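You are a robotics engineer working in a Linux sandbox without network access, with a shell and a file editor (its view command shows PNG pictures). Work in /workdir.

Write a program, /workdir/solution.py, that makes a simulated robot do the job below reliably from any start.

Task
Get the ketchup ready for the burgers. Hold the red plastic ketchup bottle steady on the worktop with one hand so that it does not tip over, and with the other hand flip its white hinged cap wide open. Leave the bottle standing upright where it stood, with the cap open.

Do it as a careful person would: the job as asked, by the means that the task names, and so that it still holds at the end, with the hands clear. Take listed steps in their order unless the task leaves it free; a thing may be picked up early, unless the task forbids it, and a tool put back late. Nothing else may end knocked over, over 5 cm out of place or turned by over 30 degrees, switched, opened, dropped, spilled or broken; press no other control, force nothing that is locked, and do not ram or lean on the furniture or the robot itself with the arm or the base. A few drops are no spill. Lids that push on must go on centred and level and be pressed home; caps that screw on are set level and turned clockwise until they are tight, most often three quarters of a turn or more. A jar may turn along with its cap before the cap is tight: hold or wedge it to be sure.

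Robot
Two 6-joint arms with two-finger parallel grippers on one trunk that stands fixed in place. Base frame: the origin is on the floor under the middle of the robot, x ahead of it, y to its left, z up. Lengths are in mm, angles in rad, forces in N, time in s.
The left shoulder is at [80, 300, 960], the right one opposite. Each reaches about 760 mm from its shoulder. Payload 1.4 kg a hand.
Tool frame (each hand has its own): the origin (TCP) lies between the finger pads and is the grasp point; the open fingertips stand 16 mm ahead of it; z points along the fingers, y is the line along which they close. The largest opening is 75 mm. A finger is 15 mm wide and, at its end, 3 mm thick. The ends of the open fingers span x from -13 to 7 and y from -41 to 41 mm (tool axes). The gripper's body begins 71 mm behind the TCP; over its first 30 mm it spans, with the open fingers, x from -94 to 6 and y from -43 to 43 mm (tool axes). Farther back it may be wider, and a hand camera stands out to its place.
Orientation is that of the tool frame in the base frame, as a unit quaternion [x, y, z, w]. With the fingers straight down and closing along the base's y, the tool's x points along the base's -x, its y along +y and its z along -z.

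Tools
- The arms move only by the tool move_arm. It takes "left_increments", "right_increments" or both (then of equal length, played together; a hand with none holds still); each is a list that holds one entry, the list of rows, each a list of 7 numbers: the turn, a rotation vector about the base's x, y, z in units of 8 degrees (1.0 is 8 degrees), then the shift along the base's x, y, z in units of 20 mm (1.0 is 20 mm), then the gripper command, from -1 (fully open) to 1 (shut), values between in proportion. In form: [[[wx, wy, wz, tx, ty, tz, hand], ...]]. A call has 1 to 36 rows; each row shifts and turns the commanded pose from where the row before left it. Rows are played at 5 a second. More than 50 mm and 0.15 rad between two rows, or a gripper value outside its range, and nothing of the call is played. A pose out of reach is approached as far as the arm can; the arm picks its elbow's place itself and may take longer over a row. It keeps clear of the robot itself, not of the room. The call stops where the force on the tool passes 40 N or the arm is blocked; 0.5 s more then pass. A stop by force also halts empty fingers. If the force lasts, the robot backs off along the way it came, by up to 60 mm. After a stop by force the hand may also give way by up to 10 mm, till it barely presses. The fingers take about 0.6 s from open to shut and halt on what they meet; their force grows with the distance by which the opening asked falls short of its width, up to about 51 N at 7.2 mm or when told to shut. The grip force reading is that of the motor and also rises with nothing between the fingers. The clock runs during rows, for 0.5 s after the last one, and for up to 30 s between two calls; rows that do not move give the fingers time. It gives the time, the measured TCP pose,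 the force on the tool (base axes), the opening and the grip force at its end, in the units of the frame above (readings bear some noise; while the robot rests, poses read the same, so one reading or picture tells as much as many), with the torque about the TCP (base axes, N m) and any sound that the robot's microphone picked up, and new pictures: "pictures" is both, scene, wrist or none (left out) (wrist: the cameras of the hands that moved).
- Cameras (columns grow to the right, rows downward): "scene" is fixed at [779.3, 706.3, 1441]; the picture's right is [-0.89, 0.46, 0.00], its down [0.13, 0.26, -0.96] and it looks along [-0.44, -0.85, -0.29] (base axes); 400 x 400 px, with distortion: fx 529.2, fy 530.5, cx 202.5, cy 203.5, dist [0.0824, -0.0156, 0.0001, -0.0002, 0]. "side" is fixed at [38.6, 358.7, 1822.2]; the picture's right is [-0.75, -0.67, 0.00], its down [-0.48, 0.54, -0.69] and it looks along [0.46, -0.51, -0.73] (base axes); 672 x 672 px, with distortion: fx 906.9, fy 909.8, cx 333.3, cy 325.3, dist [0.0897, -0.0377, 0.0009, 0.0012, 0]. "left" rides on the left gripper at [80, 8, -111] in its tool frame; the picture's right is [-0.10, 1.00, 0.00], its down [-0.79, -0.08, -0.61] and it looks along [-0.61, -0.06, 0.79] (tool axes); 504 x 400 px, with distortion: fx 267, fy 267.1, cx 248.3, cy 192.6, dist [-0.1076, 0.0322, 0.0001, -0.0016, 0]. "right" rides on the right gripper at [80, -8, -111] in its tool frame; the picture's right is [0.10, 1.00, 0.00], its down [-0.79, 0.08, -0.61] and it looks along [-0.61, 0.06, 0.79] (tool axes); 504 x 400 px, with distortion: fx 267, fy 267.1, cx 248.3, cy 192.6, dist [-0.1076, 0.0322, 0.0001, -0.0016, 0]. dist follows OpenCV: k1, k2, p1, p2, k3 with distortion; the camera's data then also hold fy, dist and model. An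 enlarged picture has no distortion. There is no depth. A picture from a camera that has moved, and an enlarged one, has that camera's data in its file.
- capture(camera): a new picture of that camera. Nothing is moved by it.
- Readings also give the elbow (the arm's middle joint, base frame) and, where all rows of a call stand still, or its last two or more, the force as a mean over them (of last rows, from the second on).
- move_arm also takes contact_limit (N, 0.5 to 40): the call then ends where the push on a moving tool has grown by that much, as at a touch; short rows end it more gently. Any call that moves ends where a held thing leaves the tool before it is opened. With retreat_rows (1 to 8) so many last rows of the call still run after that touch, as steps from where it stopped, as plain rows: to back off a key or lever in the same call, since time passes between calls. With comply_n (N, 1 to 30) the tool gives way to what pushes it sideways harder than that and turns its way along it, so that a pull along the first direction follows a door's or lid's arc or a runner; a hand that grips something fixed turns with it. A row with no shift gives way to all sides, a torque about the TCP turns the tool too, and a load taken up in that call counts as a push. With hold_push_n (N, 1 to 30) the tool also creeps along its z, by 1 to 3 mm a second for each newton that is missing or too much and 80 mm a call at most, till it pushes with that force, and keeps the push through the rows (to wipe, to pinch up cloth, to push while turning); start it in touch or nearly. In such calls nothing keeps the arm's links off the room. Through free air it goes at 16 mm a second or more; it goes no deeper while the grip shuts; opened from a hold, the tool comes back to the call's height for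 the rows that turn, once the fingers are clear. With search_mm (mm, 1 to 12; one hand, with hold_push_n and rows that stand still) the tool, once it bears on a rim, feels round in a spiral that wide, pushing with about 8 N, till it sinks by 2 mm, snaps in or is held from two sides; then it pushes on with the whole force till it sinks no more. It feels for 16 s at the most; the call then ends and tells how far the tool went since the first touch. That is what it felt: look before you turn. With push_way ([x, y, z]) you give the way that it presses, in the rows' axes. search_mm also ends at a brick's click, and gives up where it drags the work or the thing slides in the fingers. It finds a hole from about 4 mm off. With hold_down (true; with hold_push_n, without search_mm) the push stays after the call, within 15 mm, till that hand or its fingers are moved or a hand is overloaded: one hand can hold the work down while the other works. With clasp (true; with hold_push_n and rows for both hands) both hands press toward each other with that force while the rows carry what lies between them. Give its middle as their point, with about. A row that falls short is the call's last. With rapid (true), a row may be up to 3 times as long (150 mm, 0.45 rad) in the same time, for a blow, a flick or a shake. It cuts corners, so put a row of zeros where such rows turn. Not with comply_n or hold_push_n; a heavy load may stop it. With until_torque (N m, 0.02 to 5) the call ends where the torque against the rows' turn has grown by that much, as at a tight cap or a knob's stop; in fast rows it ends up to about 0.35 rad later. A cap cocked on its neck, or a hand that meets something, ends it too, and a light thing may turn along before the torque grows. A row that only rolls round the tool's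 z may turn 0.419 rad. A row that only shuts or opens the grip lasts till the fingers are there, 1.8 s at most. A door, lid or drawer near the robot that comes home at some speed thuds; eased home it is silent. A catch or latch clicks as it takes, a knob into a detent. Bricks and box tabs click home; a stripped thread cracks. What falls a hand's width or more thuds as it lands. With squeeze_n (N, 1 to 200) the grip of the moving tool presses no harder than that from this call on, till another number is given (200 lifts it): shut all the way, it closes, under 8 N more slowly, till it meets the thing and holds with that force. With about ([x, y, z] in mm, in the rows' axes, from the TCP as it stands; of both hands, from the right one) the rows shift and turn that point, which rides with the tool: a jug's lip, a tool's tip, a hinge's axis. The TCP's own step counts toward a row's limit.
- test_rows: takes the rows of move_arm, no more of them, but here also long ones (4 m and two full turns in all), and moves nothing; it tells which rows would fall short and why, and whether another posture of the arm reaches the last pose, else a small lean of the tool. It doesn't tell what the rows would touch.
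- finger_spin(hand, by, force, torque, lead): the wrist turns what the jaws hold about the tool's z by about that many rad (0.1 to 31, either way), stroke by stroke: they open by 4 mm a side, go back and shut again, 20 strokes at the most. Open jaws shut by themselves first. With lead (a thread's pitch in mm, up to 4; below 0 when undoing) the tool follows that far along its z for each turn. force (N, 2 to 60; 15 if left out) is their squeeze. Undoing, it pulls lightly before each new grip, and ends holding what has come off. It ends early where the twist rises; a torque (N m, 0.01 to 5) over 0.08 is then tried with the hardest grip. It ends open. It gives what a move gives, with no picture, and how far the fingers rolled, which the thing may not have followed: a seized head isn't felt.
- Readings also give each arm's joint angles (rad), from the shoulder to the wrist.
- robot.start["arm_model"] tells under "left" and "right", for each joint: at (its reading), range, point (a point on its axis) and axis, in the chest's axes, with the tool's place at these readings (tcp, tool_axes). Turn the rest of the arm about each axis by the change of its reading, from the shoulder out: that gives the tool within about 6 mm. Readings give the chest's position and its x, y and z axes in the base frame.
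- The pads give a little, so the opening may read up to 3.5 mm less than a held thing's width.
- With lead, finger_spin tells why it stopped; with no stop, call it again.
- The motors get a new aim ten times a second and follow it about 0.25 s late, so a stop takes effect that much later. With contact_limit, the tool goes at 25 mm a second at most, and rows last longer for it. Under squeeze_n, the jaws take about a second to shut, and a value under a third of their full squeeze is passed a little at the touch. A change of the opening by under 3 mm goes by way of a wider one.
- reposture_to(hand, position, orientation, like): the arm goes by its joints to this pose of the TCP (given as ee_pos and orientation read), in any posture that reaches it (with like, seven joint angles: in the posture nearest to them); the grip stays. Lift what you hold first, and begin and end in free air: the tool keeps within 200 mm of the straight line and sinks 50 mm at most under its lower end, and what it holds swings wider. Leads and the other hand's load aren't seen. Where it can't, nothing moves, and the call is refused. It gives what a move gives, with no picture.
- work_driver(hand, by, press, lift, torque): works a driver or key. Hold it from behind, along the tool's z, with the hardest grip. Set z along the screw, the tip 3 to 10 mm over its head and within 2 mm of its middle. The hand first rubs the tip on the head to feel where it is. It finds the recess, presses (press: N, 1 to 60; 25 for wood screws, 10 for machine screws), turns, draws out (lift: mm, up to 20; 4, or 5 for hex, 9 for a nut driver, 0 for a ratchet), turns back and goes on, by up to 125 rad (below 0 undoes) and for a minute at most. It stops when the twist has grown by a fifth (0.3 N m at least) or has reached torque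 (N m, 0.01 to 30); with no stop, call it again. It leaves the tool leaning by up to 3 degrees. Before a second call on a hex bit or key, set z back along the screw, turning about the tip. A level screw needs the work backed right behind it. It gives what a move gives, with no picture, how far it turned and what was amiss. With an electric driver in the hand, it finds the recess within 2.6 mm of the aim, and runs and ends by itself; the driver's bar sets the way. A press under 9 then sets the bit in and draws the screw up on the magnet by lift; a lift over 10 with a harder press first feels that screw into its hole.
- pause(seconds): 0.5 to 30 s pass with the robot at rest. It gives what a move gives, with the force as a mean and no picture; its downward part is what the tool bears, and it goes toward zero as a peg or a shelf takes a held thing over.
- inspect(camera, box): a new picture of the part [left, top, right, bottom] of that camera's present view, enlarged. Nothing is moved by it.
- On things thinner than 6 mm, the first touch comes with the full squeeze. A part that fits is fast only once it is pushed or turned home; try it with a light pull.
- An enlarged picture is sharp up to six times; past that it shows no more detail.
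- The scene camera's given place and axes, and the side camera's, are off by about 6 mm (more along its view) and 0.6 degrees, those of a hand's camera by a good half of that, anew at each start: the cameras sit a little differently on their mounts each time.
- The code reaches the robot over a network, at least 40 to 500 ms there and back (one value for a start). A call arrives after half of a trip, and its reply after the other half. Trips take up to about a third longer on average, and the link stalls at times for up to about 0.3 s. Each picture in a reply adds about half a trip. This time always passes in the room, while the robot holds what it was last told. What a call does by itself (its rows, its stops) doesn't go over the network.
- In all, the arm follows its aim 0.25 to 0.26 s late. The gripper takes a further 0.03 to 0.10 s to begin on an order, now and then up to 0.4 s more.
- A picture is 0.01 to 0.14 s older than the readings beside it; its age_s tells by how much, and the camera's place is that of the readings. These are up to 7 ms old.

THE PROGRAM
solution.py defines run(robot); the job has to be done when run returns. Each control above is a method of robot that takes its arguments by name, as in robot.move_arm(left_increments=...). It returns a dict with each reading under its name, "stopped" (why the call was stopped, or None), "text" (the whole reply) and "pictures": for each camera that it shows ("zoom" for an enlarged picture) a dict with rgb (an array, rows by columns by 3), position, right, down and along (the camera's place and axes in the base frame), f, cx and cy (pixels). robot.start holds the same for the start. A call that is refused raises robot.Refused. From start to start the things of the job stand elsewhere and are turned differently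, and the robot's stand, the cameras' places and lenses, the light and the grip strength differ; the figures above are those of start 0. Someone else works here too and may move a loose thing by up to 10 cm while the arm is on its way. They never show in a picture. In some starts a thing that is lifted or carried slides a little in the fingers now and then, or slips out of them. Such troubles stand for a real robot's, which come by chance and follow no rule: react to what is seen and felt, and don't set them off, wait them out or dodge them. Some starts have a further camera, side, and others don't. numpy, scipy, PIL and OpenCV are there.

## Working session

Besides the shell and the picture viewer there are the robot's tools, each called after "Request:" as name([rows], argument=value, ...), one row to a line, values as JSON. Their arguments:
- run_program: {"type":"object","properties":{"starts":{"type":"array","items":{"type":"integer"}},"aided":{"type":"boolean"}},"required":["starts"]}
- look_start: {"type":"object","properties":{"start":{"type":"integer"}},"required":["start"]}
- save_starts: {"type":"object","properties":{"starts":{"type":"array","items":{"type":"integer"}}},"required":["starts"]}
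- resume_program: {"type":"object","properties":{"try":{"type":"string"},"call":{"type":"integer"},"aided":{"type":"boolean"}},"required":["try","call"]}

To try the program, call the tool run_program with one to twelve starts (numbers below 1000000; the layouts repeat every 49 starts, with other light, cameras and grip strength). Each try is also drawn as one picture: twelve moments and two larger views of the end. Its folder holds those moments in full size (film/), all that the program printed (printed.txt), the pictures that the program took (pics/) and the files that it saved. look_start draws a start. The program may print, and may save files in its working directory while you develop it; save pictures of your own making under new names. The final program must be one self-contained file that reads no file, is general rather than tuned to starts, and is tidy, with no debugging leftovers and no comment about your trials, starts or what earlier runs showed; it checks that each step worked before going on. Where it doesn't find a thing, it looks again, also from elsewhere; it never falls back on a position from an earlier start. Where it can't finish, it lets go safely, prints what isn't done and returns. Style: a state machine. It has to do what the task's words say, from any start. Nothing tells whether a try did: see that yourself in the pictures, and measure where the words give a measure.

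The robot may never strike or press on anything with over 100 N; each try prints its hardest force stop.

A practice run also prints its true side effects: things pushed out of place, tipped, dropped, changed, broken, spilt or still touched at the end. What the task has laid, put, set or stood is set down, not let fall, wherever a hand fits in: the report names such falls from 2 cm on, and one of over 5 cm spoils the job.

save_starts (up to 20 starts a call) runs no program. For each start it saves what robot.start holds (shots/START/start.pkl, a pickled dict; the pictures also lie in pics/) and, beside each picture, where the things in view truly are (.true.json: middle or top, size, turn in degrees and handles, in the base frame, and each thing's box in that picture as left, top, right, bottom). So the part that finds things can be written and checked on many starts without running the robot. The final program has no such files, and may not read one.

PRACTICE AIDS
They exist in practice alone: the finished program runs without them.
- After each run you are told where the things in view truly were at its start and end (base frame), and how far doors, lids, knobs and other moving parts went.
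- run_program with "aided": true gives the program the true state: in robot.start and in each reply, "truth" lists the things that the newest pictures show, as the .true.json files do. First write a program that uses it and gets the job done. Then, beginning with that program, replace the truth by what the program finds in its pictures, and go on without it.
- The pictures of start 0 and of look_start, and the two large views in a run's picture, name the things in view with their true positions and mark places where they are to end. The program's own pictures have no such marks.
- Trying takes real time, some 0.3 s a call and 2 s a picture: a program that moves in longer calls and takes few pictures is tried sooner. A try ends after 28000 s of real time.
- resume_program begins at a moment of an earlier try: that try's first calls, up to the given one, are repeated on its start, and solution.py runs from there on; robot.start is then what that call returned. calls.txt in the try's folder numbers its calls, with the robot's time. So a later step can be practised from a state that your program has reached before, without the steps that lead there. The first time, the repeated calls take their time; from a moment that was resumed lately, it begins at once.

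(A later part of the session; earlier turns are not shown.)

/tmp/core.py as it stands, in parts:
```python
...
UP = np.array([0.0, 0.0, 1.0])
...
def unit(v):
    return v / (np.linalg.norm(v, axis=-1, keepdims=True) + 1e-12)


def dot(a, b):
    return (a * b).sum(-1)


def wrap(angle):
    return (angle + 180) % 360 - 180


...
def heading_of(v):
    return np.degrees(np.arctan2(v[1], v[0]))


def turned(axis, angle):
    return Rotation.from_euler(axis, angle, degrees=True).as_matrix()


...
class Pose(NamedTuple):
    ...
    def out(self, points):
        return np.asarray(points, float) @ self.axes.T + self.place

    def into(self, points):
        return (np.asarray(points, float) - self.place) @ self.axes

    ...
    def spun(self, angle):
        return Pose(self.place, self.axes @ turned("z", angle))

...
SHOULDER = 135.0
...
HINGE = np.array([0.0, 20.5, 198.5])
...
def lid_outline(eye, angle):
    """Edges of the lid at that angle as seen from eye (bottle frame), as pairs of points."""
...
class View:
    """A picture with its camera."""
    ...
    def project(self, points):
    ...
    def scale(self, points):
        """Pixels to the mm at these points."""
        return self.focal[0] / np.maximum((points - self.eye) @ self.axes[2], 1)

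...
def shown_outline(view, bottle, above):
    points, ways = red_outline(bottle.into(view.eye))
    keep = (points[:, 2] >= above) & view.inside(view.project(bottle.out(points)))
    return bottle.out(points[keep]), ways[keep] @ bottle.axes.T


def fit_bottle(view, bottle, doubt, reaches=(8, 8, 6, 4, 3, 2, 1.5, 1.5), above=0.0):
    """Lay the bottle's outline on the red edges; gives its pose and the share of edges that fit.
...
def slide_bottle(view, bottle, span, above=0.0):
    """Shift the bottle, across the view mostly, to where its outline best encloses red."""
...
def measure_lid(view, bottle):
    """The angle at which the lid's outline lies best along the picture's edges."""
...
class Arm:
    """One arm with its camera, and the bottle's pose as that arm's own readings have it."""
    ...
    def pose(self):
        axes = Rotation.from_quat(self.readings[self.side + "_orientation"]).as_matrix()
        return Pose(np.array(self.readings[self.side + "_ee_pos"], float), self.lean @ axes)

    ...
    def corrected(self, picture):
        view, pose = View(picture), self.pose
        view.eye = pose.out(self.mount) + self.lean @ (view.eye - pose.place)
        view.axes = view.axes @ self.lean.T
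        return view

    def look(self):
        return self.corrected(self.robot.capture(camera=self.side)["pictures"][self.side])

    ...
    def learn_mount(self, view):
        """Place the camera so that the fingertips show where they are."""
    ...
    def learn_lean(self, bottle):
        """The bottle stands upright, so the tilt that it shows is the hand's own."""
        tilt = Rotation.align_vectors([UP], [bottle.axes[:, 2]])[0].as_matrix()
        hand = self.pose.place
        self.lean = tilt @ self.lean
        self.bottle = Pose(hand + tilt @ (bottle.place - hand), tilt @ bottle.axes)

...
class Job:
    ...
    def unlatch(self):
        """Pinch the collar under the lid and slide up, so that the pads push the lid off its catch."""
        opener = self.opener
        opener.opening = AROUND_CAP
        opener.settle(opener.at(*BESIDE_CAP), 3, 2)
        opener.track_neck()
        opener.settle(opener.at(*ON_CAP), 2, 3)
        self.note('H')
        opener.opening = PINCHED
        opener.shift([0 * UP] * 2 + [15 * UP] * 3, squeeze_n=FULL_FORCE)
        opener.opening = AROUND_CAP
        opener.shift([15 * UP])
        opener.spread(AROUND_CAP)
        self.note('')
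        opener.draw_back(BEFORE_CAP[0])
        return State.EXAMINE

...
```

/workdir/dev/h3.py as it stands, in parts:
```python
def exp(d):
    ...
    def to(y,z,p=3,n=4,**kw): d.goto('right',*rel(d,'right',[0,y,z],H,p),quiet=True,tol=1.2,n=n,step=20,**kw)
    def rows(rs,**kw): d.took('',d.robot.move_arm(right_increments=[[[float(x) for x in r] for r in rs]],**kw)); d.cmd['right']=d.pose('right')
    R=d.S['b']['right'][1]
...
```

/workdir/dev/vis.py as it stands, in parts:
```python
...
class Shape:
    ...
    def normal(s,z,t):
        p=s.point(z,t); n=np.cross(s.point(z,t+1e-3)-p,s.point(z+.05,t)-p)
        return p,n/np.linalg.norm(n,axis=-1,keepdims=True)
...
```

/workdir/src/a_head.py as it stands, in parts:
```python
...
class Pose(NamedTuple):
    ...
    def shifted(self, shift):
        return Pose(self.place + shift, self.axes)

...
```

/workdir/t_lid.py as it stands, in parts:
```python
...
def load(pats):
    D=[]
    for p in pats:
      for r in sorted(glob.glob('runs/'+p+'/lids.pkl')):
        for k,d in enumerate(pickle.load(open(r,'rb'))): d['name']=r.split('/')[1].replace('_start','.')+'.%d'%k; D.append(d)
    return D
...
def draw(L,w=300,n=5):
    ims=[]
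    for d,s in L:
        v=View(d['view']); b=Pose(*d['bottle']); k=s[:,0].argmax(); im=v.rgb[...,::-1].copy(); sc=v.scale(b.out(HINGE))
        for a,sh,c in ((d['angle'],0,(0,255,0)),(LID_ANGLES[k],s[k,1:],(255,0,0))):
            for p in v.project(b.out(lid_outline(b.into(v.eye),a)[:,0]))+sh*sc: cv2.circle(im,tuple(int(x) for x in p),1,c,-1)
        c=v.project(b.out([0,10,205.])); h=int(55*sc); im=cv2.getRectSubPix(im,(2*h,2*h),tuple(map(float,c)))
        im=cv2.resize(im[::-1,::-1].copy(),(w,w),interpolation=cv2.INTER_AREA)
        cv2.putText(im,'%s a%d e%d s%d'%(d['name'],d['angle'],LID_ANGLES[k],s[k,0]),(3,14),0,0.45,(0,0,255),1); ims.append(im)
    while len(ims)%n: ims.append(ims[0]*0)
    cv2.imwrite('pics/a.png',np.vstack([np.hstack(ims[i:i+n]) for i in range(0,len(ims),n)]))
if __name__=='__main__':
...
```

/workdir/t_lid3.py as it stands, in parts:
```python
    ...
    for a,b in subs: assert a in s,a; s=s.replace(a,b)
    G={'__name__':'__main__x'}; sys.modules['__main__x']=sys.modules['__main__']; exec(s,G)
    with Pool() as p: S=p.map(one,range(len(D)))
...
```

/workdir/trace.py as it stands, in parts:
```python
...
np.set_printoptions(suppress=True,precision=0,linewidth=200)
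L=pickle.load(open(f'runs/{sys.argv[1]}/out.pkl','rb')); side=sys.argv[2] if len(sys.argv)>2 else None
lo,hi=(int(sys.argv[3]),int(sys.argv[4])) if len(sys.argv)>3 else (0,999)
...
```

Request:
run_program(starts=[8,10,11,15,17,18,19,20,21,22], aided=true)

```text
start 8: the program ran to its end; ended at 146 s after 141 calls; force stops 0; side effects: none; picture: runs/049_start8/film.png
truly, at the start (base frame, mm): tomato ketchup bottle middle [527.0, 145.0, 1008.0], turned 120.0 degrees; tomato ketchup bottle flip lid middle [527.0, 145.0, 1110.0], turned to -0.0 degrees (shut 0.0, open 150.0); kitchen roll middle [478.0, -367.0, 1025.0], turned -60.0 degrees; serving platter middle [732.0, 275.0, 920.0], turned -90.0 degrees; bun top middle [731.0, 332.0, 931.0]; bun top middle [731.0, 219.0, 931.0]
truly, at the end (base frame, mm): tomato ketchup bottle middle [524.0, 146.0, 1010.0]; tomato ketchup bottle flip lid middle [490.0, 126.0, 1113.0], turned to 150.0 degrees (shut 0.0, open 150.0); kitchen roll middle [478.0, -367.0, 1025.0], turned -60.0 degrees
truly, parts that move: tomato ketchup bottle flip lid turns from 0 (shut) to 150 (open) degrees: -0 at the start, -0 to 150 on the way, 150 at the end
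fake 5 35
left -10 -110 0: 100 97 90 90<MOVED [10,34,0] > 85 63
LID 0/3 fit 47 [9,-2,117]  H [-3,1,181];  [3,5,219];
LID -0/3 fit 78 [10,-4,117]  up [-2,22,206];
LID 0/3 fit 72 [9,-2,117]  H [-3,1,177];  [-2,-1,224];
LID 1/3 fit 73 [8,0,117]  up [1,22,213];
LID 1/6 fit 85 [8,0,118]  H [-2,1,177];  [1,3,242];
LID 31/33 fit 77 [8,1,118] 
LID 150/147 fit 71 [8,0,116]  tilt [-1,-1]/ [2,-2] 46; tilt [-1,0]/ [2,-2] 46; tilt [-2,-1]/ [1,-2] 50; 89 away [-1,-2,0] [-3,1,2];
LID 150/150 fit 80 [92,-4,182] Done: the bottle stands in its place, its cap open by about 150 degrees.

start 10: the program ran to its end; ended at 197 s after 204 calls; force stops 1, the hardest at 40 N; side effects: none; picture: runs/049_start10/film.png
truly, at the start (base frame, mm): tomato ketchup bottle middle [443.0, -111.0, 1008.0], turned -156.0 degrees; tomato ketchup bottle flip lid middle [443.0, -111.0, 1110.0], turned to -0.0 degrees (shut 0.0, open 150.0); kitchen roll middle [428.0, -417.0, 1025.0], turned -60.0 degrees; dish brush middle [400.0, -625.0, 930.0], turned -78.0 degrees; bun top middle [681.0, 282.0, 931.0]; serving platter middle [682.0, 225.0, 920.0], turned -90.0 degrees; washing-up liquid middle [410.0, -800.0, 979.0], turned -90.0 degrees; washing-up liquid pump middle [420.0, -800.0, 1079.0], slid to -0.0 (shut 0.0, open 13.0); bun top middle [681.0, 169.0, 931.0]; sponge middle [550.0, -680.0, 926.0]; tongs middle [618.0, 566.0, 925.0], turned 92.0 degrees; tap lever middle [654.0, -595.0, 965.0], turned to -0.0 degrees (shut 0.0, open 50.0)
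truly, at the end (base frame, mm): tomato ketchup bottle middle [428.0, -100.0, 1010.0]; tomato ketchup bottle flip lid middle [440.0, -137.0, 1116.0], turned to 142.5 degrees (shut 0.0, open 150.0); kitchen roll middle [428.0, -417.0, 1025.0], turned -60.0 degrees
truly, parts that move: tomato ketchup bottle flip lid turns from 0 (shut) to 150 (open) degrees: -0 at the start, -0 to 142.5 on the way, 142.5 at the end; washing-up liquid pump slides from 0 (shut) to 13 (open) mm: -0 at the start, -0 to -0 on the way, -0 at the end; tap lever turns from 0 (shut) to 50 (open) degrees: -0 at the start, -0 to -0 on the way, -0 at the end
fake 5 35
right 40 -60 0: 74 97 88 87<MOVED [34,7,0] > 55 29
LID 0/0 fit 85 [7,-6,117]  H [-2,0,179];  [0,4,230];
LID -0/3 fit 65 [7,-6,117]  up [-29,13,236];
LID -0/3 fit 63 [7,-4,118]  H [-2,-1,178];  [-6,6,230];
LID -0/0 fit 65 [8,-9,117]  up [-32,13,232];
LID 0/3 fit 62 [9,-6,116]  H [-3,-1,179]; F!   [0,-5,200];
LID 1/3 fit 67 [9,-6,116]  up [-31,9,205];
LID 54/57 fit 61 [9,0,116] 
LID 142/147 fit 56 [9,0,117]  tilt [2,3]/ [-2,3] 42; tilt [3,3]/ [-1,3] 39; tilt [2,2]/ [-3,5] 32; 76 away [-9,15,0] [-12,15,2];RESTART
right 40 -60 0: 64 96 73 77 66 41
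LID 142/144 fit 69 [10,-1,117]  tilt [1,-1]/ [-4,0] 43; tilt [2,-1]/ [-3,0] 49; tilt [3,0]/ [-2,-1] 40; 82 away [0,-4,0] [-15,11,2];
LID 142/144 fit 80 [90,-2,180] Done: the bottle stands in its place, its cap open by about 144 degrees.

start 11: the program ran to its end; ended at 137 s after 124 calls; force stops 0; side effects: none; picture: runs/049_start11/film.png
truly, at the start (base frame, mm): tomato ketchup bottle middle [489.0, 70.0, 1008.0], turned 47.0 degrees; tomato ketchup bottle flip lid middle [489.0, 70.0, 1110.0], turned to -0.0 degrees (shut 0.0, open 150.0); kitchen roll middle [528.0, -367.0, 1025.0], turned -60.0 degrees; dish brush middle [500.0, -575.0, 930.0], turned -78.0 degrees
truly, at the end (base frame, mm): tomato ketchup bottle middle [474.0, 69.0, 1010.0]; tomato ketchup bottle flip lid middle [444.0, 94.0, 1113.0], turned to 150.0 degrees (shut 0.0, open 150.0); kitchen roll middle [528.0, -367.0, 1025.0], turned -60.0 degrees
truly, parts that move: tomato ketchup bottle flip lid turns from 0 (shut) to 150 (open) degrees: -0 at the start, -0 to 150 on the way, 150 at the end
fake 6 60
right 45 100 20: 59 100 96 90 75<MOVED [-10,59,0] > 0RESTART
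right 45 100 20: 58 100 93 90 76 55
LID 0/3 fit 77 [-14,-7,116]  H [3,0,176];  [-2,4,233];
LID 24/24 fit 60 [-16,-7,117]  up [5,28,241];
LID 47/51 fit 80 [-8,0,117] 
LID 150/153 fit 81 [-7,0,117]  tilt [4,-2]/ [1,-1] 45; 81 away [-11,1,-1] [-15,-1,2];
LID 150/150 fit 85 [-89,0,184] Done: the bottle stands in its place, its cap open by about 150 degrees.

start 15: the program ran to its end; ended at 148 s after 131 calls; force stops 0; side effects: none; picture: runs/049_start15/film.png
truly, at the start (base frame, mm): tomato ketchup bottle middle [483.0, 98.0, 1008.0], turned -148.0 degrees; tomato ketchup bottle flip lid middle [483.0, 98.0, 1110.0], turned to -0.0 degrees (shut 0.0, open 150.0); kitchen roll middle [478.0, -467.0, 1025.0], turned -60.0 degrees; tongs middle [668.0, 516.0, 925.0], turned 92.0 degrees; bun top middle [731.0, 232.0, 931.0]; serving platter middle [732.0, 175.0, 920.0], turned -90.0 degrees
truly, at the end (base frame, mm): tomato ketchup bottle middle [479.0, 93.0, 1010.0]; tomato ketchup bottle flip lid middle [498.0, 58.0, 1113.0], turned to 150.0 degrees (shut 0.0, open 150.0); kitchen roll middle [478.0, -467.0, 1025.0], turned -60.0 degrees
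truly, parts that move: tomato ketchup bottle flip lid turns from 0 (shut) to 150 (open) degrees: -0 at the start, -0 to 150 on the way, 150 at the end
fake 5 35
right 60 -50 20: 95 88 77 89<MOVED [30,-17,0] > 22RESTART
right 60 -50 20: 93 86 76 91 76 49
LID -0/0 fit 54 [8,-6,116]  H [3,3,189];  [7,9,223];
LID 58/57 fit 70 [8,-4,115] 
LID 150/150 fit 70 [8,0,115]  tilt [6,-3]/ [3,-1] 42; tilt [4,-2]/ [3,-1] 45; tilt [2,-2]/ [1,-1] 48; 80 away [25,-1,-2] [22,-3,2]; 66 43 tilt [0,1]/ [-2,0] 46; tilt [1,1]/ [-2,0] 52; 81 away [1,-2,-2] [-4,-5,2];
LID 150/150 fit 81 [98,-4,181] Done: the bottle stands in its place, its cap open by about 150 degrees.

start 17: the program ran to its end; ended at 114 s after 113 calls; force stops 1, the hardest at 40 N; side effects: none; picture: runs/049_start17/film.png
truly, at the start (base frame, mm): tomato ketchup bottle middle [537.0, 65.0, 1008.0], turned -47.0 degrees; tomato ketchup bottle flip lid middle [537.0, 65.0, 1110.0], turned to -0.0 degrees (shut 0.0, open 150.0); kitchen roll middle [478.0, -467.0, 1025.0], turned -60.0 degrees; tongs middle [668.0, 516.0, 925.0], turned 92.0 degrees; bun top middle [731.0, 232.0, 931.0]; dish brush middle [450.0, -675.0, 930.0], turned -78.0 degrees; serving platter middle [732.0, 175.0, 920.0], turned -90.0 degrees
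truly, at the end (base frame, mm): tomato ketchup bottle middle [547.0, 73.0, 1010.0]; tomato ketchup bottle flip lid middle [574.0, 102.0, 1113.0], turned to 150.0 degrees (shut 0.0, open 150.0); kitchen roll middle [478.0, -467.0, 1025.0], turned -60.0 degrees
truly, parts that move: tomato ketchup bottle flip lid turns from 0 (shut) to 150 (open) degrees: -0 at the start, -0 to 150 on the way, 150 at the end
fake 4 35
left -30 50 0: 67 90 89<MOVED [31,16,0] > 85 77 50
LID 0/3 fit 64 [-5,-7,116]  H [1,-2,179];  [0,2,227];
LID -0/0 fit 53 [-7,-3,116]  up [31,7,234];
LID -0/3 fit 48 [-7,-7,117]  H [3,-3,179]; F!   [9,-1,192];
LID 64/69 fit 75 [-6,-7,116] 
LID 150/150 fit 65 [-10,0,117]  tilt [-1,-2]/ [1,-1] 54; 86 away [14,6,-3] [10,8,2];
LID 150/150 fit 85 [-88,3,181] Done: the bottle stands in its place, its cap open by about 150 degrees.

start 18: the program ran to its end; ended at 196 s after 180 calls; force stops 0; side effects: none; picture: runs/049_start18/film.png
truly, at the start (base frame, mm): tomato ketchup bottle middle [492.0, 137.0, 1008.0], turned -153.0 degrees; tomato ketchup bottle flip lid middle [492.0, 137.0, 1110.0], turned to -0.0 degrees (shut 0.0, open 150.0); kitchen roll middle [478.0, -417.0, 1025.0], turned -60.0 degrees; bun top middle [731.0, 282.0, 931.0]; serving platter middle [732.0, 225.0, 920.0], turned -90.0 degrees; tongs middle [668.0, 566.0, 925.0], turned 92.0 degrees; bun top middle [731.0, 169.0, 931.0]
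truly, at the end (base frame, mm): tomato ketchup bottle middle [478.0, 157.0, 1010.0]; tomato ketchup bottle flip lid middle [492.0, 122.0, 1117.0], turned to 138.3 degrees (shut 0.0, open 150.0); kitchen roll middle [478.0, -417.0, 1025.0], turned -60.0 degrees
truly, parts that move: tomato ketchup bottle flip lid turns from 0 (shut) to 150 (open) degrees: -0 at the start, -0 to 138.3 on the way, 138.3 at the end
fake 3 35
right 70 -40 20: 93 100<MOVED [-32,14,0] > 88 90 84 65
LID 0/9 fit 45 [7,-4,117]  H [-1,-1,181];  [-1,-4,226];
LID 63/66 fit 38 [7,-2,116] 
LID 108/114 fit 36 [8,-1,116] 
LID 108/117 fit 36 [8,-1,117] 
LID 120/129 fit 39 [8,-1,117] 
LID 138/144 fit 42 [8,-1,117]  tilt [0,1]/ [2,3] 42; tilt [0,0]/ [1,3] 44; tilt [-1,1]/ [1,3] 40; 83 away [4,9,-2] [0,10,2];RESTART
right 70 -40 20: 92 100 90 87 77 57
LID 138/144 fit 53 [9,-1,117]  tilt [1,2]/ [-2,4] 49; tilt [1,2]/ [-2,3] 50; tilt [1,2]/ [-2,2] 42; 76 away [-13,13,0] [-14,20,2];
LID 138/138 fit 84 [85,-4,184] Done: the bottle stands in its place, its cap open by about 138 degrees.

start 19: the program ran to its end; ended at 155 s after 113 calls; force stops 1, the hardest at 40 N; side effects: none; picture: runs/049_start19/film.png
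truly, at the start (base frame, mm): tomato ketchup bottle middle [473.0, 43.0, 1008.0], turned 154.0 degrees; tomato ketchup bottle flip lid middle [473.0, 43.0, 1110.0], turned to -0.0 degrees (shut 0.0, open 150.0); kitchen roll middle [528.0, -417.0, 1025.0], turned -60.0 degrees
truly, at the end (base frame, mm): tomato ketchup bottle middle [458.0, 52.0, 1010.0]; tomato ketchup bottle flip lid middle [440.0, 17.0, 1113.0], turned to 150.0 degrees (shut 0.0, open 150.0); kitchen roll middle [528.0, -417.0, 1025.0], turned -60.0 degrees
truly, parts that move: tomato ketchup bottle flip lid turns from 0 (shut) to 150 (open) degrees: -0 at the start, -0 to 150 on the way, 150 at the end
fake 5 100
left -60 -100 20: 88 99 94 90<MOVED [-100,-8,0] > 0RESTART
left -60 -100 20: 89 97 98 88 58 42
LID -0/3 fit 64 [13,-7,117]  H [-2,-1,179]; F!   [2,3,199];
LID 54/57 fit 72 [12,-5,117] 
LID 150/153 fit 51 [8,-1,116]  tilt [-1,1]/ [-4,3] 22; tilt [0,0]/ [-3,-1] 28; tilt [0,0]/ [-2,-1] 30; 69 away [-10,5,1] [-15,9,2];
LID 150/150 fit 76 [91,5,183] Done: the bottle stands in its place, its cap open by about 150 degrees.

start 20: the program ran to its end; ended at 227 s after 184 calls; force stops 0; side effects: none; picture: runs/049_start20/film.png
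truly, at the start (base frame, mm): tomato ketchup bottle middle [639.0, 53.0, 1005.0], turned -135.0 degrees; tomato ketchup bottle flip lid middle [638.0, 53.0, 1108.0], turned to -0.0 degrees (shut 0.0, open 150.0); kitchen roll middle [428.0, -367.0, 1025.0], turned -60.0 degrees; dish brush middle [400.0, -575.0, 930.0], turned -78.0 degrees; washing-up liquid middle [410.0, -750.0, 979.0], turned -90.0 degrees; washing-up liquid pump middle [420.0, -750.0, 1079.0], slid to -0.0 (shut 0.0, open 13.0); sponge middle [550.0, -630.0, 926.0]; bun top middle [681.0, 332.0, 931.0]; serving platter middle [682.0, 275.0, 920.0], turned -90.0 degrees; bun top middle [681.0, 219.0, 931.0]; tap lever middle [654.0, -545.0, 965.0], turned to -0.0 degrees (shut 0.0, open 50.0); tongs middle [618.0, 616.0, 925.0], turned 92.0 degrees
truly, at the end (base frame, mm): tomato ketchup bottle middle [640.0, 55.0, 1007.0]; tomato ketchup bottle flip lid middle [671.0, 30.0, 1111.0], turned to 150.0 degrees (shut 0.0, open 150.0); kitchen roll middle [428.0, -367.0, 1025.0], turned -60.0 degrees; bun top middle [681.0, 219.0, 931.0]
truly, parts that move: tomato ketchup bottle flip lid turns from 0 (shut) to 150 (open) degrees: -0 at the start, -0 to 150 on the way, 150 at the end; washing-up liquid pump slides from 0 (shut) to 13 (open) mm: -0 at the start, -0 to -0 on the way, -0 at the end; tap lever turns from 0 (shut) to 50 (open) degrees: -0 at the start, -0 to -0 on the way, -0 at the end
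fake 4 100
right 35 -30 0: 72 93 92<MOVED [-84,-55,0] > 24 29 21RESTART
right 20 -30 0: 58 80 85 90 78 55
LID 0/0 fit 49 [8,1,117]  H [-1,-2,177];  [-2,2,225];
LID -0/0 fit 61 [9,-2,118]  up [-39,-4,222];
LID 0/0 fit 58 [8,-1,117]  H [-2,-3,178];  [-3,-2,218];
LID 22/18 fit 57 [8,2,119]  up [-38,3,252];
LID 71/60 fit 50 [9,2,116] 
LID 150/3 fit 52 [8,-1,117]  H [-1,-2,180];  [-3,6,215];
LID 128/126 fit 63 [8,0,117] 
LID 150/144 fit 53 [8,-2,118]  tilt [-1,-6]/ [-1,1] 48; 89 away [13,-11,-4] [1,2,2];
LID 150/150 fit 86 [93,1,183] Done: the bottle stands in its place, its cap open by about 150 degrees.

start 21: the program ran to its end; ended at 140 s after 117 calls; force stops 1, the hardest at 40 N; side effects: none; picture: runs/049_start21/film.png
truly, at the start (base frame, mm): tomato ketchup bottle middle [535.0, 56.0, 1008.0], turned -49.0 degrees; tomato ketchup bottle flip lid middle [535.0, 56.0, 1110.0], turned to -0.0 degrees (shut 0.0, open 150.0); kitchen roll middle [528.0, -467.0, 1025.0], turned -60.0 degrees
truly, at the end (base frame, mm): tomato ketchup bottle middle [542.0, 61.0, 1010.0]; tomato ketchup bottle flip lid middle [568.0, 90.0, 1113.0], turned to 150.0 degrees (shut 0.0, open 150.0); kitchen roll middle [528.0, -467.0, 1025.0], turned -60.0 degrees
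truly, parts that move: tomato ketchup bottle flip lid turns from 0 (shut) to 150 (open) degrees: -0 at the start, -0 to 150 on the way, 150 at the end
fake 1 35
left -25 50 0:<MOVED [12,33,0] > 61 92 91 93 79 53
LID -0/3 fit 55 [-7,-3,118]  H [2,-1,178]; F!   [0,-5,207];
LID -0/0 fit 35 [-7,-5,118]  up [28,5,238];
LID -0/0 fit 55 [-7,-6,118]  H [2,-2,179];  [-1,0,212];
LID 74/69 fit 74 [-7,-6,117] 
LID 150/147 fit 72 [-8,-2,117]  tilt [0,-5]/ [-3,-1] 39; tilt [0,-4]/ [-2,-1] 38; tilt [1,-3]/ [-1,-1] 45; 80 away [11,2,-3] [7,5,2];
LID 150/147 fit 76 [-93,1,177] Done: the bottle stands in its place, its cap open by about 147 degrees.

start 22: the program ran to its end; ended at 158 s after 161 calls; force stops 1, the hardest at 40 N; side effects: none; picture: runs/049_start22/film.png
truly, at the start (base frame, mm): tomato ketchup bottle middle [487.0, -82.0, 1008.0], turned 38.0 degrees; tomato ketchup bottle flip lid middle [487.0, -82.0, 1110.0], turned to -0.0 degrees (shut 0.0, open 150.0); kitchen roll middle [478.0, -417.0, 1025.0], turned -60.0 degrees; bun top middle [731.0, 282.0, 931.0]; serving platter middle [732.0, 225.0, 920.0], turned -90.0 degrees; tongs middle [668.0, 566.0, 925.0], turned 92.0 degrees; bun top middle [731.0, 169.0, 931.0]
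truly, at the end (base frame, mm): tomato ketchup bottle middle [478.0, -75.0, 1010.0]; tomato ketchup bottle flip lid middle [454.0, -44.0, 1113.0], turned to 150.0 degrees (shut 0.0, open 150.0); kitchen roll middle [478.0, -417.0, 1025.0], turned -60.0 degrees
truly, parts that move: tomato ketchup bottle flip lid turns from 0 (shut) to 150 (open) degrees: -0 at the start, -0 to 150 on the way, 150 at the end
fake 6 60
right 40 100 10: 72 100 96 92 83<MOVED [12,59,0] > 0RESTART
right 40 100 10: 70 100 96 91 85 51
LID -0/0 fit 71 [-11,-4,117]  H [3,0,180]; F!   [8,-3,203];
LID 62/60 fit 89 [-11,-5,117] 
LID 150/153 fit 81 [-9,-1,117]  tilt [2,-2]/ [2,-1] 44; 86 away [-5,10,-1] [-8,7,2];RESTART
right 40 100 10: 72 100 89 88 78 36
LID 150/150 fit 72 [-9,2,117]  tilt [-1,0]/ [2,0] 49; 83 away [0,0,0] [-9,7,2];
LID 150/150 fit 92 [-92,-2,181] Done: the bottle stands in its place, its cap open by about 150 degrees.
```

```bash
cd /workdir; cat > lidshow.py <<'E'
import sys,glob,pickle; sys.path.insert(0,'/tmp')
from core import *
ims=[]; w=int(sys.argv[1]); n=int(sys.argv[2])
for name in sys.argv[3:]:
    r,s,k=name.split('.'); d=pickle.load(open(f'runs/{r}_start{s}/lids.pkl','rb'))[int(k)]
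    v=View(d['view']); b=Pose(*d['bottle']); e=measure_lid(v,b); im=(255*(v.rgb[...,::-1]/255)**.7).astype(np.uint8).copy(); sc=v.scale(b.out(HINGE))
    for a,c in ((d['angle'],(0,255,0)),(e,(255,0,0))):
        for p in v.project(b.out(lid_outline(b.into(v.eye),a)[::2,0])): cv2.circle(im,tuple(int(x) for x in p),1,c,-1)
    for p in v.project(shown_outline(v,b,SHOULDER)[0]): cv2.circle(im,tuple(int(x) for x in p),1,(0,255,255),-1)
    c=v.project(b.out([0,5,190.])); h=int(62*sc); im=cv2.getRectSubPix(im,(2*h,2*h),tuple(map(float,c)))
    im=cv2.resize(im[::-1,::-1].copy(),(w,w),interpolation=cv2.INTER_AREA)
    cv2.putText(im,'%s a%d e%d'%(name,d['angle'],e),(3,14),0,0.45,(0,0,255),1); ims.append(im)
while len(ims)%n: ims.append(ims[0]*0)
cv2.imwrite('pics/a.png',np.vstack([np.hstack(ims[i:i+n]) for i in range(0,len(ims),n)]))
E
python3 lidshow.py 390 4 049.20.4 049.20.5 049.20.7 049.10.7 049.18.0 049.18.2 049.18.5 049.18.6
```

```text
(no output)
```

View /workdir/pics/a.png

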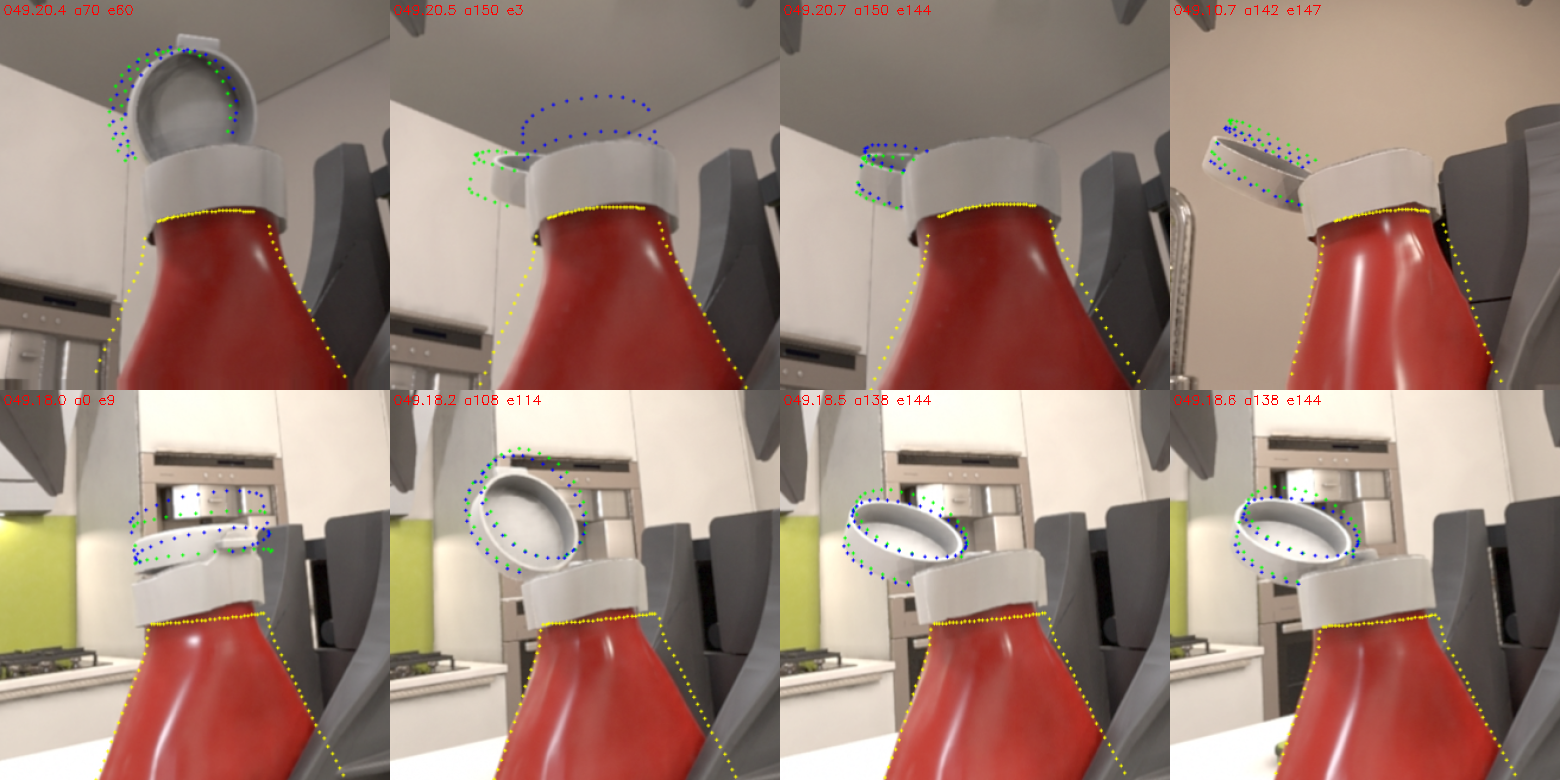

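```bash
cd /workdir; cat > t_depth.py <<'E'
import sys,glob,pickle,os; sys.path.insert(0,'/tmp')
from core import *
from scipy.optimize import minimize
from multiprocessing import Pool
np.set_printoptions(suppress=True,precision=1,linewidth=200)
D=[]
for r in sorted(glob.glob('runs/04[6789]*/lids.pkl')):
    L=pickle.load(open(r,'rb'))
    for k,d in enumerate(L[:-1]):
        d['name']=r.split('/')[1].replace('_start','.')+'.%d'%k
        if 45<d['angle']<125 and abs(d['angle']-L[k-1]['angle'])>2: D.append(d)
def ref(d):
    view=View(d['view']); bottle=Pose(*d['bottle']); scale=view.scale(bottle.out(HINGE))
    image=np.log(cv2.GaussianBlur(view.rgb.astype(np.float32),(0,0),0.5*scale)+20)
    gx,gy=(cv2.Sobel(image,-1,*o)*scale/8 for o in ((1,0),(0,1))); g=-((gx+1j*gy)**2).mean(2); g/=np.abs(g)+0.04**2
    ray=unit(bottle.out(190*UP)-view.eye); shifts=np.array(list(product(np.arange(-7,7.1,.5),repeat=2))); best=[]
    for da in (-8,-4,0,4,8):
      for yaw in (-8,-4,0,4,8):
        b=bottle.spun(yaw); P=b.out(lid_outline(b.into(view.eye),d['angle']+da))
        for dd in range(-20,41,4):
            ends=view.project(P+dd*ray); al=(ends[:,1]-ends[:,0])@[1,1j]/scale
            u,v=np.clip(ends.mean(1)+scale*shifts[:,None]+.5,0,view.size-1).astype(int).T
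            m=np.maximum((g[v,u].T*np.exp(-2j*np.angle(al))).real,0)**2
            best.append((np.max(m@np.abs(al))/np.abs(al).sum(),dd))
    return max(best)[1]
def fits(d):
    view=View(d['view']); bottle=Pose(*d['bottle']); ray=unit(bottle.out(190*UP)-view.eye); out=[]
    for above in (135,155,165):
      for doubt in ((30,.5,1),(30,4,1)):
        b,sh=fit_bottle(view,bottle,doubt,(8,8,6,4,3,2,1.5,1.5),above); out.append(dot(b.out(181*UP)-bottle.out(181*UP),ray))
    return out
if __name__=='__main__':
    with Pool() as p:
        if not os.path.exists('/tmp/ref.pkl'): pickle.dump(p.map(ref,D),open('/tmp/ref.pkl','wb'))
        F=np.array(p.map(fits,D))
    R=np.array(pickle.load(open('/tmp/ref.pkl','rb'))); H=np.array([abs(d['heading']-90) for d in D])
    for i in np.argsort(H): print(D[i]['name'],int(H[i]),R[i],(F[i]-R[i]).round())
    for m in (H<70,H>70): print('now',np.median(-R[m]),np.std(R[m]).round(1),np.median((F-R[:,None])[m],0),np.std((F-R[:,None])[m],0))
E
time python3 t_depth.py
```

```text
046.2.1 25 4 [3. 4. 4. 4. 4. 4.]
046.4.9 25 12 [-17. -17.  -9.  -8.  -7.  -6.]
046.4.2 25 16 [-22. -16. -12.  -9.  -7.  -7.]
046.35.8 25 -4 [4. 2. 4. 2. 4. 2.]
047.12.1 30 12 [ 6.  6.  7.  7.  6. -5.]
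047.35.1 30 -8 [3. 2. 3. 3. 4. 5.]
048.31.2 30 8 [-4.  1. -2.  0. -7. -6.]
048.24.1 30 0 [3. 4. 3. 5. 3. 4.]
049.20.4 30 0 [11.  4. 11. 15. 16. 15.]
049.18.1 40 40 [-16. -16. -19. -18. -40. -40.]
049.18.2 40 32 [-12. -11. -14. -13. -31. -31.]
049.18.4 40 28 [-15. -15. -15. -13. -11. -10.]
047.29.4 40 0 [17. 17. 19. 19. -9. -6.]
046.34.3 45 4 [-4. -5. -4. -4. -1. -2.]
049.15.1 50 16 [-7. -8.  2.  1.  3.  3.]
048.5.5 50 36 [-22. -22. -11. -15. -40. -39.]
049.17.3 50 -8 [16. 14. 17. 16. 13. 13.]
049.21.3 50 0 [1. 0. 2. 1. 1. 1.]
049.10.6 60 0 [ 3.  3.  8. 17. 16. 17.]
048.7.1 60 4 [-3. -3. -2. -3. -1. -1.]
047.3.1 60 8 [-4.  1.  2.  1.  2.  2.]
046.0.2 95 12 [-24. -22. -24. -23. -21. -21.]
046.14.1 95 8 [-3. -0. -2. -2.  3.  6.]
047.38.2 100 -12 [7. 9. 7. 8. 9. 9.]
048.9.1 100 -8 [20. 19. 18. 18. 25. 24.]
048.48.2 100 0 [ 0. -0. -0.  0. -1.  1.]
049.11.2 100 16 [-22. -21. -22. -21. -22. -22.]
048.16.1 100 40 [-28. -26. -33. -29. -25. -21.]
049.19.1 100 24 [-24. -21. -22. -22. -20. -20.]
047.45.1 100 20 [-16. -10. -12. -10. -11.  -8.]
049.22.1 100 -4 [5. 4. 3. 4. 5. 5.]
047.6.2 110 16 [-17. -17. -17. -17. -17. -17.]
047.44.3 110 -12 [16. 17. 16. 17. 18. 18.]
047.13.4 110 -4 [ 9.  8. 13. 12.  8.  8.]
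now -4.0 13.7 [-3.   0.6  2.1  1.1  0.8 -0.7] [11.1 10.2  9.9 10.4 15.4 15.1]
now -8.0 15.1 [-2.9 -0.5 -1.9 -2.1 -0.6  0.7] [16.  15.1 16.4 15.6 16.  15.4]
real	0m19.189s
user	0m30.278s
sys	0m0.374s
```

```bash
cd /workdir; cat > mkneck.py <<'E'
# builds /tmp/neck.pkl: opener's (wide, zoom) views with the expected bottle pose from the truth
import sys,glob,pickle,os; sys.path.insert(0,'/tmp')
from core import *
from multiprocessing import Pool
def one(f):
    L=pickle.load(open(f,'rb')); out=[]
    TT=lambda r:{t['name'].split()[-1]:t for t in r.get('truth') or []}
    T0=TT(L[0][2])
    if 'bottle' not in T0: return []
    g=next(i for i,(n,kw,r) in enumerate(L) if kw.get('squeeze_n')==25); side='left' if 'right_increments' in L[g][1] else 'right'
    rd=dict(L[0][2]); a=Arm(None,side,rd); a.learn_mount(a.corrected(L[0][2]['pictures'][side]))
    k=max(i for i in range(g) if L[i][0]=='capture' and L[i][1]['camera']==side)
    for n,kw,r in L[:k+1]: rd.update(r)
    c0=np.array(T0['bottle']['centre'])-97.5*UP; b=Pose(c0,turned('z',T0['bottle']['yaw'])); v=a.corrected(L[k][2]['pictures'][side])
    b,sh=fit_bottle(v,slide_bottle(v,b,50),(30,6,8)); b,sh=fit_bottle(v,b,(30,6,8))
    if sh<.6: return []
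    a.learn_lean(b); off=a.bottle.place-c0; dy=a.bottle.yaw-T0['bottle']['yaw']
    for i in range(k+1,len(L)):
        n,kw,r=L[i]; rd.update(r)
        if n=='inspect' and kw['camera']==side:
            T=TT(r)
            if 'lid' not in T: continue
            x=-np.array(T['lid']['axis']); top=np.array(T['lid']['pivot'])-20*unit(np.cross(UP,x))
            if np.linalg.norm((a.pose.place-top)[:2])>100: break
            out.append(dict(name=f.split('/')[1].replace('_start','.')+'.%d'%i,wide=a.corrected(L[i-1][2]['pictures'][side]),zoom=a.corrected(r['pictures']['zoom']),bottle=Pose(top+off-196.5*UP,turned('z',heading_of(x)+dy)),angle=T['lid']['now'],top=T.get('bottle',{}).get('top_z'),hand=a.pose))
    return out
if __name__=='__main__':
    with Pool() as p: D=sum(p.map(one,sorted(glob.glob('runs/'+sys.argv[1]+'/out.pkl'))),[])
    pickle.dump(D,open('/tmp/neck.pkl','wb')); print(len(D))
E
python3 mkneck.py '04[6789]*'; cat > t_neck.py <<'E'
import sys,pickle; sys.path.insert(0,'/tmp')
from core import *
from multiprocessing import Pool
np.set_printoptions(suppress=True,precision=1,linewidth=200)
D=pickle.load(open('/tmp/neck.pkl','rb'))
def err(d,b):
    B=d['bottle']; ray=unit(B.out(181*UP)-d['zoom'].eye); s=unit(np.cross(ray,UP)); return np.array([ray,s,np.cross(s,ray)])@(b.out(181*UP)-B.out(181*UP))
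def f(a):
    d=D[a[0]]; b,sh=fit_bottle(d['zoom'],d['bottle'],a[2],(8,8,6,4,3,2,1.5,1.5),a[1]); return np.r_[err(d,b),sh*100]
kind=np.array([0 if d['bottle'].into(d['hand'].place)[2]>200 else 1 if abs(d['hand'].into(d['bottle'].out(181*UP))[1])<12 else 2 for d in D])
side=np.array([abs(wrap(heading_of(d['hand'].axes[:,2])-d['bottle'].yaw-90))>75 for d in D])
def report(E):
    for k in (0,1,2):
        print('  ',k,*[f"n{m.sum()} med{np.median(E[m],0)} sd{E[m].std(0)[:3]}" for m in ((kind==k)&~side,(kind==k)&side) if m.any()])
if __name__=='__main__':
  with Pool() as p:
    for above in (135,155,165):
      for doubt in ((30,.5,1),(30,5,1)):
        E=np.array(p.map(f,[(i,above,doubt) for i in range(len(D))])); print(above,doubt); report(E)
E
python3 t_neck.py
```

```text
238
135 (30, 0.5, 1)
   0 n100 med[ 2.3 -1.4  0.5 66.1] sd[8.2 2.8 2.2] n56 med[ 3.  -0.7 -1.5 80.3] sd[8.1 1.8 1.3]
   1 n30 med[ 2.7 -2.2  2.3 65.1] sd[6.7 3.4 1.8] n28 med[-4.  -1.4 -0.6 76.3] sd[4.2 1.5 1.1]
   2 n24 med[-1.1 -2.4  0.2 62.5] sd[4.7 2.8 2.7]
135 (30, 5, 1)
   0 n100 med[ 1.9 -1.   0.4 69.7] sd[8.8 2.6 2.2] n56 med[ 3.4 -1.  -1.4 89.4] sd[8.6 1.7 1.3]
   1 n30 med[ 2.7 -2.2  2.2 67.3] sd[5.9 3.4 1.8] n28 med[-3.4 -1.7 -0.4 82.2] sd[4.2 1.4 1.1]
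   2 n24 med[ 1.5 -1.9  0.1 71.7] sd[5.5 2.5 2.7]
155 (30, 0.5, 1)
   0 n100 med[ 4.9 -1.3  0.4 69.6] sd[8.  2.8 2.3] n56 med[ 3.5 -0.7 -1.5 87.5] sd[9.1 1.7 1.3]
   1 n30 med[ 3.5 -2.2  2.2 67. ] sd[6.6 3.5 1.8] n28 med[-4.8 -1.5 -0.6 86.6] sd[4.8 1.5 1.2]
   2 n24 med[ 2.8 -2.   0.3 73.2] sd[6.  2.7 2.9]
155 (30, 5, 1)
   0 n100 med[ 4.4 -1.   0.5 74.8] sd[8.7 2.5 2.3] n56 med[ 4.2 -1.  -1.3 94.6] sd[9.2 1.7 1.3]
   1 n30 med[ 3.  -2.3  1.9 68.8] sd[6.2 3.3 1.8] n28 med[-4.7 -1.6 -0.4 90.2] sd[4.7 1.4 1.1]
   2 n24 med[ 4.  -1.9  0.3 75. ] sd[6.  2.5 2.8]
165 (30, 0.5, 1)
   0 n100 med[ 3.2 -1.4  0.4 69.6] sd[7.1 2.6 2.3] n56 med[ 6.2 -1.  -1.5 91.2] sd[9.5 1.9 1.3]
   1 n30 med[ 1.2 -1.4  1.7 67.4] sd[6.5 4.  1.8] n28 med[-4.  -1.7 -0.6 85.9] sd[4.9 1.6 1.1]
   2 n24 med[ 1.8 -2.1  0.3 72.8] sd[5.8 2.4 2.8]
165 (30, 5, 1)
   0 n100 med[ 5.2 -1.1  0.5 76.1] sd[7.7 2.5 2.2] n56 med[ 7.9 -1.1 -1.3 97.8] sd[10.3  1.9  1.3]
   1 n30 med[ 0.9 -1.2  1.7 69.6] sd[6.8 3.9 1.7] n28 med[-3.5 -1.5 -0.4 88. ] sd[5.  1.5 1.1]
   2 n24 med[ 1.3 -2.   0.4 76.1] sd[5.8 2.3 2.7]
```

```bash
cd /workdir; cat > t_neck2.py <<'E'
from t_neck import *
def g(a):
    i,dep,d1,d2,above,r2=a; d=D[i]; rng=np.random.default_rng(i); B=d['bottle']; ahead=unit(d['hand'].axes[:,2]*[1,1,0])
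    b=B.shifted(ahead*(dep if dep else rng.normal()*6)+np.cross(ahead,UP)*rng.normal()*5); out=[]
    for it in range(3):
        guess=fit_bottle(d['wide'],slide_bottle(d['wide'],b,15,above),d1,above=above)[0]
        c,sh=fit_bottle(d['zoom'],guess,d2,r2,above); b=b.shifted(c.out(181*UP)-b.out(181*UP)); out.append(np.r_[err(d,b),100*sh])
    return out
idx=[i for i in range(len(D)) if kind[i]==0][::2]
with Pool() as p:
    for d1,d2,above,r2 in (((3,.5,1),(3,.5,1),135,(4,3,2,1.5,1.5)),((6,3,1),(6,3,1),135,(4,3,2,1.5,1.5)),((12,3,1),(12,3,1),135,(8,6,4,3)),((12,3,1),(12,3,1),150,(8,6,4,3))):
        print(d1,d2,above,r2)
        for dep in (0,-30,30):
            E=np.array(p.map(g,[(i,dep,d1,d2,above,r2) for i in idx])); print('  ',dep,*[f'med{np.median(E[:,k],0)} sd{E[:,k].std(0)[:3]} minshare {np.sort(E[:,k,3])[:2]}' for k in (0,2)])
E
python3 t_neck2.py
```

```text
(3, 0.5, 1) (3, 0.5, 1) 135 (4, 3, 2, 1.5, 1.5)
   0 med[ 2.6 -0.8 -0.8 68.3] sd[6.  2.3 2.1] minshare [38.2 40. ] med[ 6.4 -0.8 -0.7 69.8] sd[7.6 2.4 2.1] minshare [40.  42.1]
   -30 med[-25.   -1.3  -0.8  56.2] sd[0.7 3.5 1.5] minshare [35.4 36.5] med[-15.8  -1.1  -0.7  57.7] sd[1.7 3.1 1.7] minshare [36.8 37.3]
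   30 med[25.3 -1.2 -0.8 56.3] sd[2.5 3.1 2.6] minshare [31.1 35.5] med[19.2 -1.4 -0.8 56.3] sd[6.4 2.8 2.5] minshare [38.2 38.7]
(6, 3, 1) (6, 3, 1) 135 (4, 3, 2, 1.5, 1.5)
   0 med[ 2.4 -1.1 -0.7 72.5] sd[6.3 2.2 2. ] minshare [50.7 51.3] med[ 6.4 -1.  -0.6 76.6] sd[8.8 2.2 2.1] minshare [52.  52.6]
   -30 med[-24.9  -1.   -0.7  58.3] sd[0.8 3.7 1.5] minshare [35.1 36. ] med[-15.1  -1.1  -0.6  62.7] sd[2.8 2.8 1.6] minshare [36.  38.2]
   30 med[24.8 -1.4 -0.7 61.8] sd[2.4 2.8 2.5] minshare [36.8 38.1] med[18.1 -1.4 -0.6 65. ] sd[5.8 2.4 2.5] minshare [42.4 42.5]
(12, 3, 1) (12, 3, 1) 135 (8, 6, 4, 3)
   0 med[ 3.3 -1.  -0.7 75.7] sd[7.3 2.  2. ] minshare [52.6 52.6] med[ 4.7 -1.  -0.6 79.3] sd[9.8 2.  2.1] minshare [44.8 51.3]
   -30 med[-24.1  -1.6  -0.7  60.7] sd[5.5 3.5 1.6] minshare [37.8 39.7] med[-7.9 -1.1 -0.6 68.4] sd[6.9 2.7 1.7] minshare [36.  37.3]
   30 med[23.1 -1.2 -0.6 66. ] sd[5.2 2.5 2.5] minshare [41.2 42.1] med[12.8 -1.  -0.5 74.3] sd[9.1 2.3 2.4] minshare [43.9 47.4]
(12, 3, 1) (12, 3, 1) 150 (8, 6, 4, 3)
   0 med[ 2.7 -1.1 -0.7 82.5] sd[7.4 2.  2. ] minshare [45.  46.7] med[ 6.  -1.  -0.6 84.2] sd[9.6 2.1 2. ] minshare [55.  56.7]
   -30 med[-24.   -0.   -0.7  63.3] sd[4.8 3.1 1.6] minshare [31.7 39.7] med[-8.8 -0.9 -0.6 71.2] sd[5.6 2.5 1.7] minshare [31.7 33.3]
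   30 med[24.3 -0.7 -0.6 73.3] sd[5.5 2.8 2.5] minshare [40. 40.] med[14.9 -1.  -0.6 75. ] sd[8.5 2.4 2.3] minshare [45.  46.7]
```

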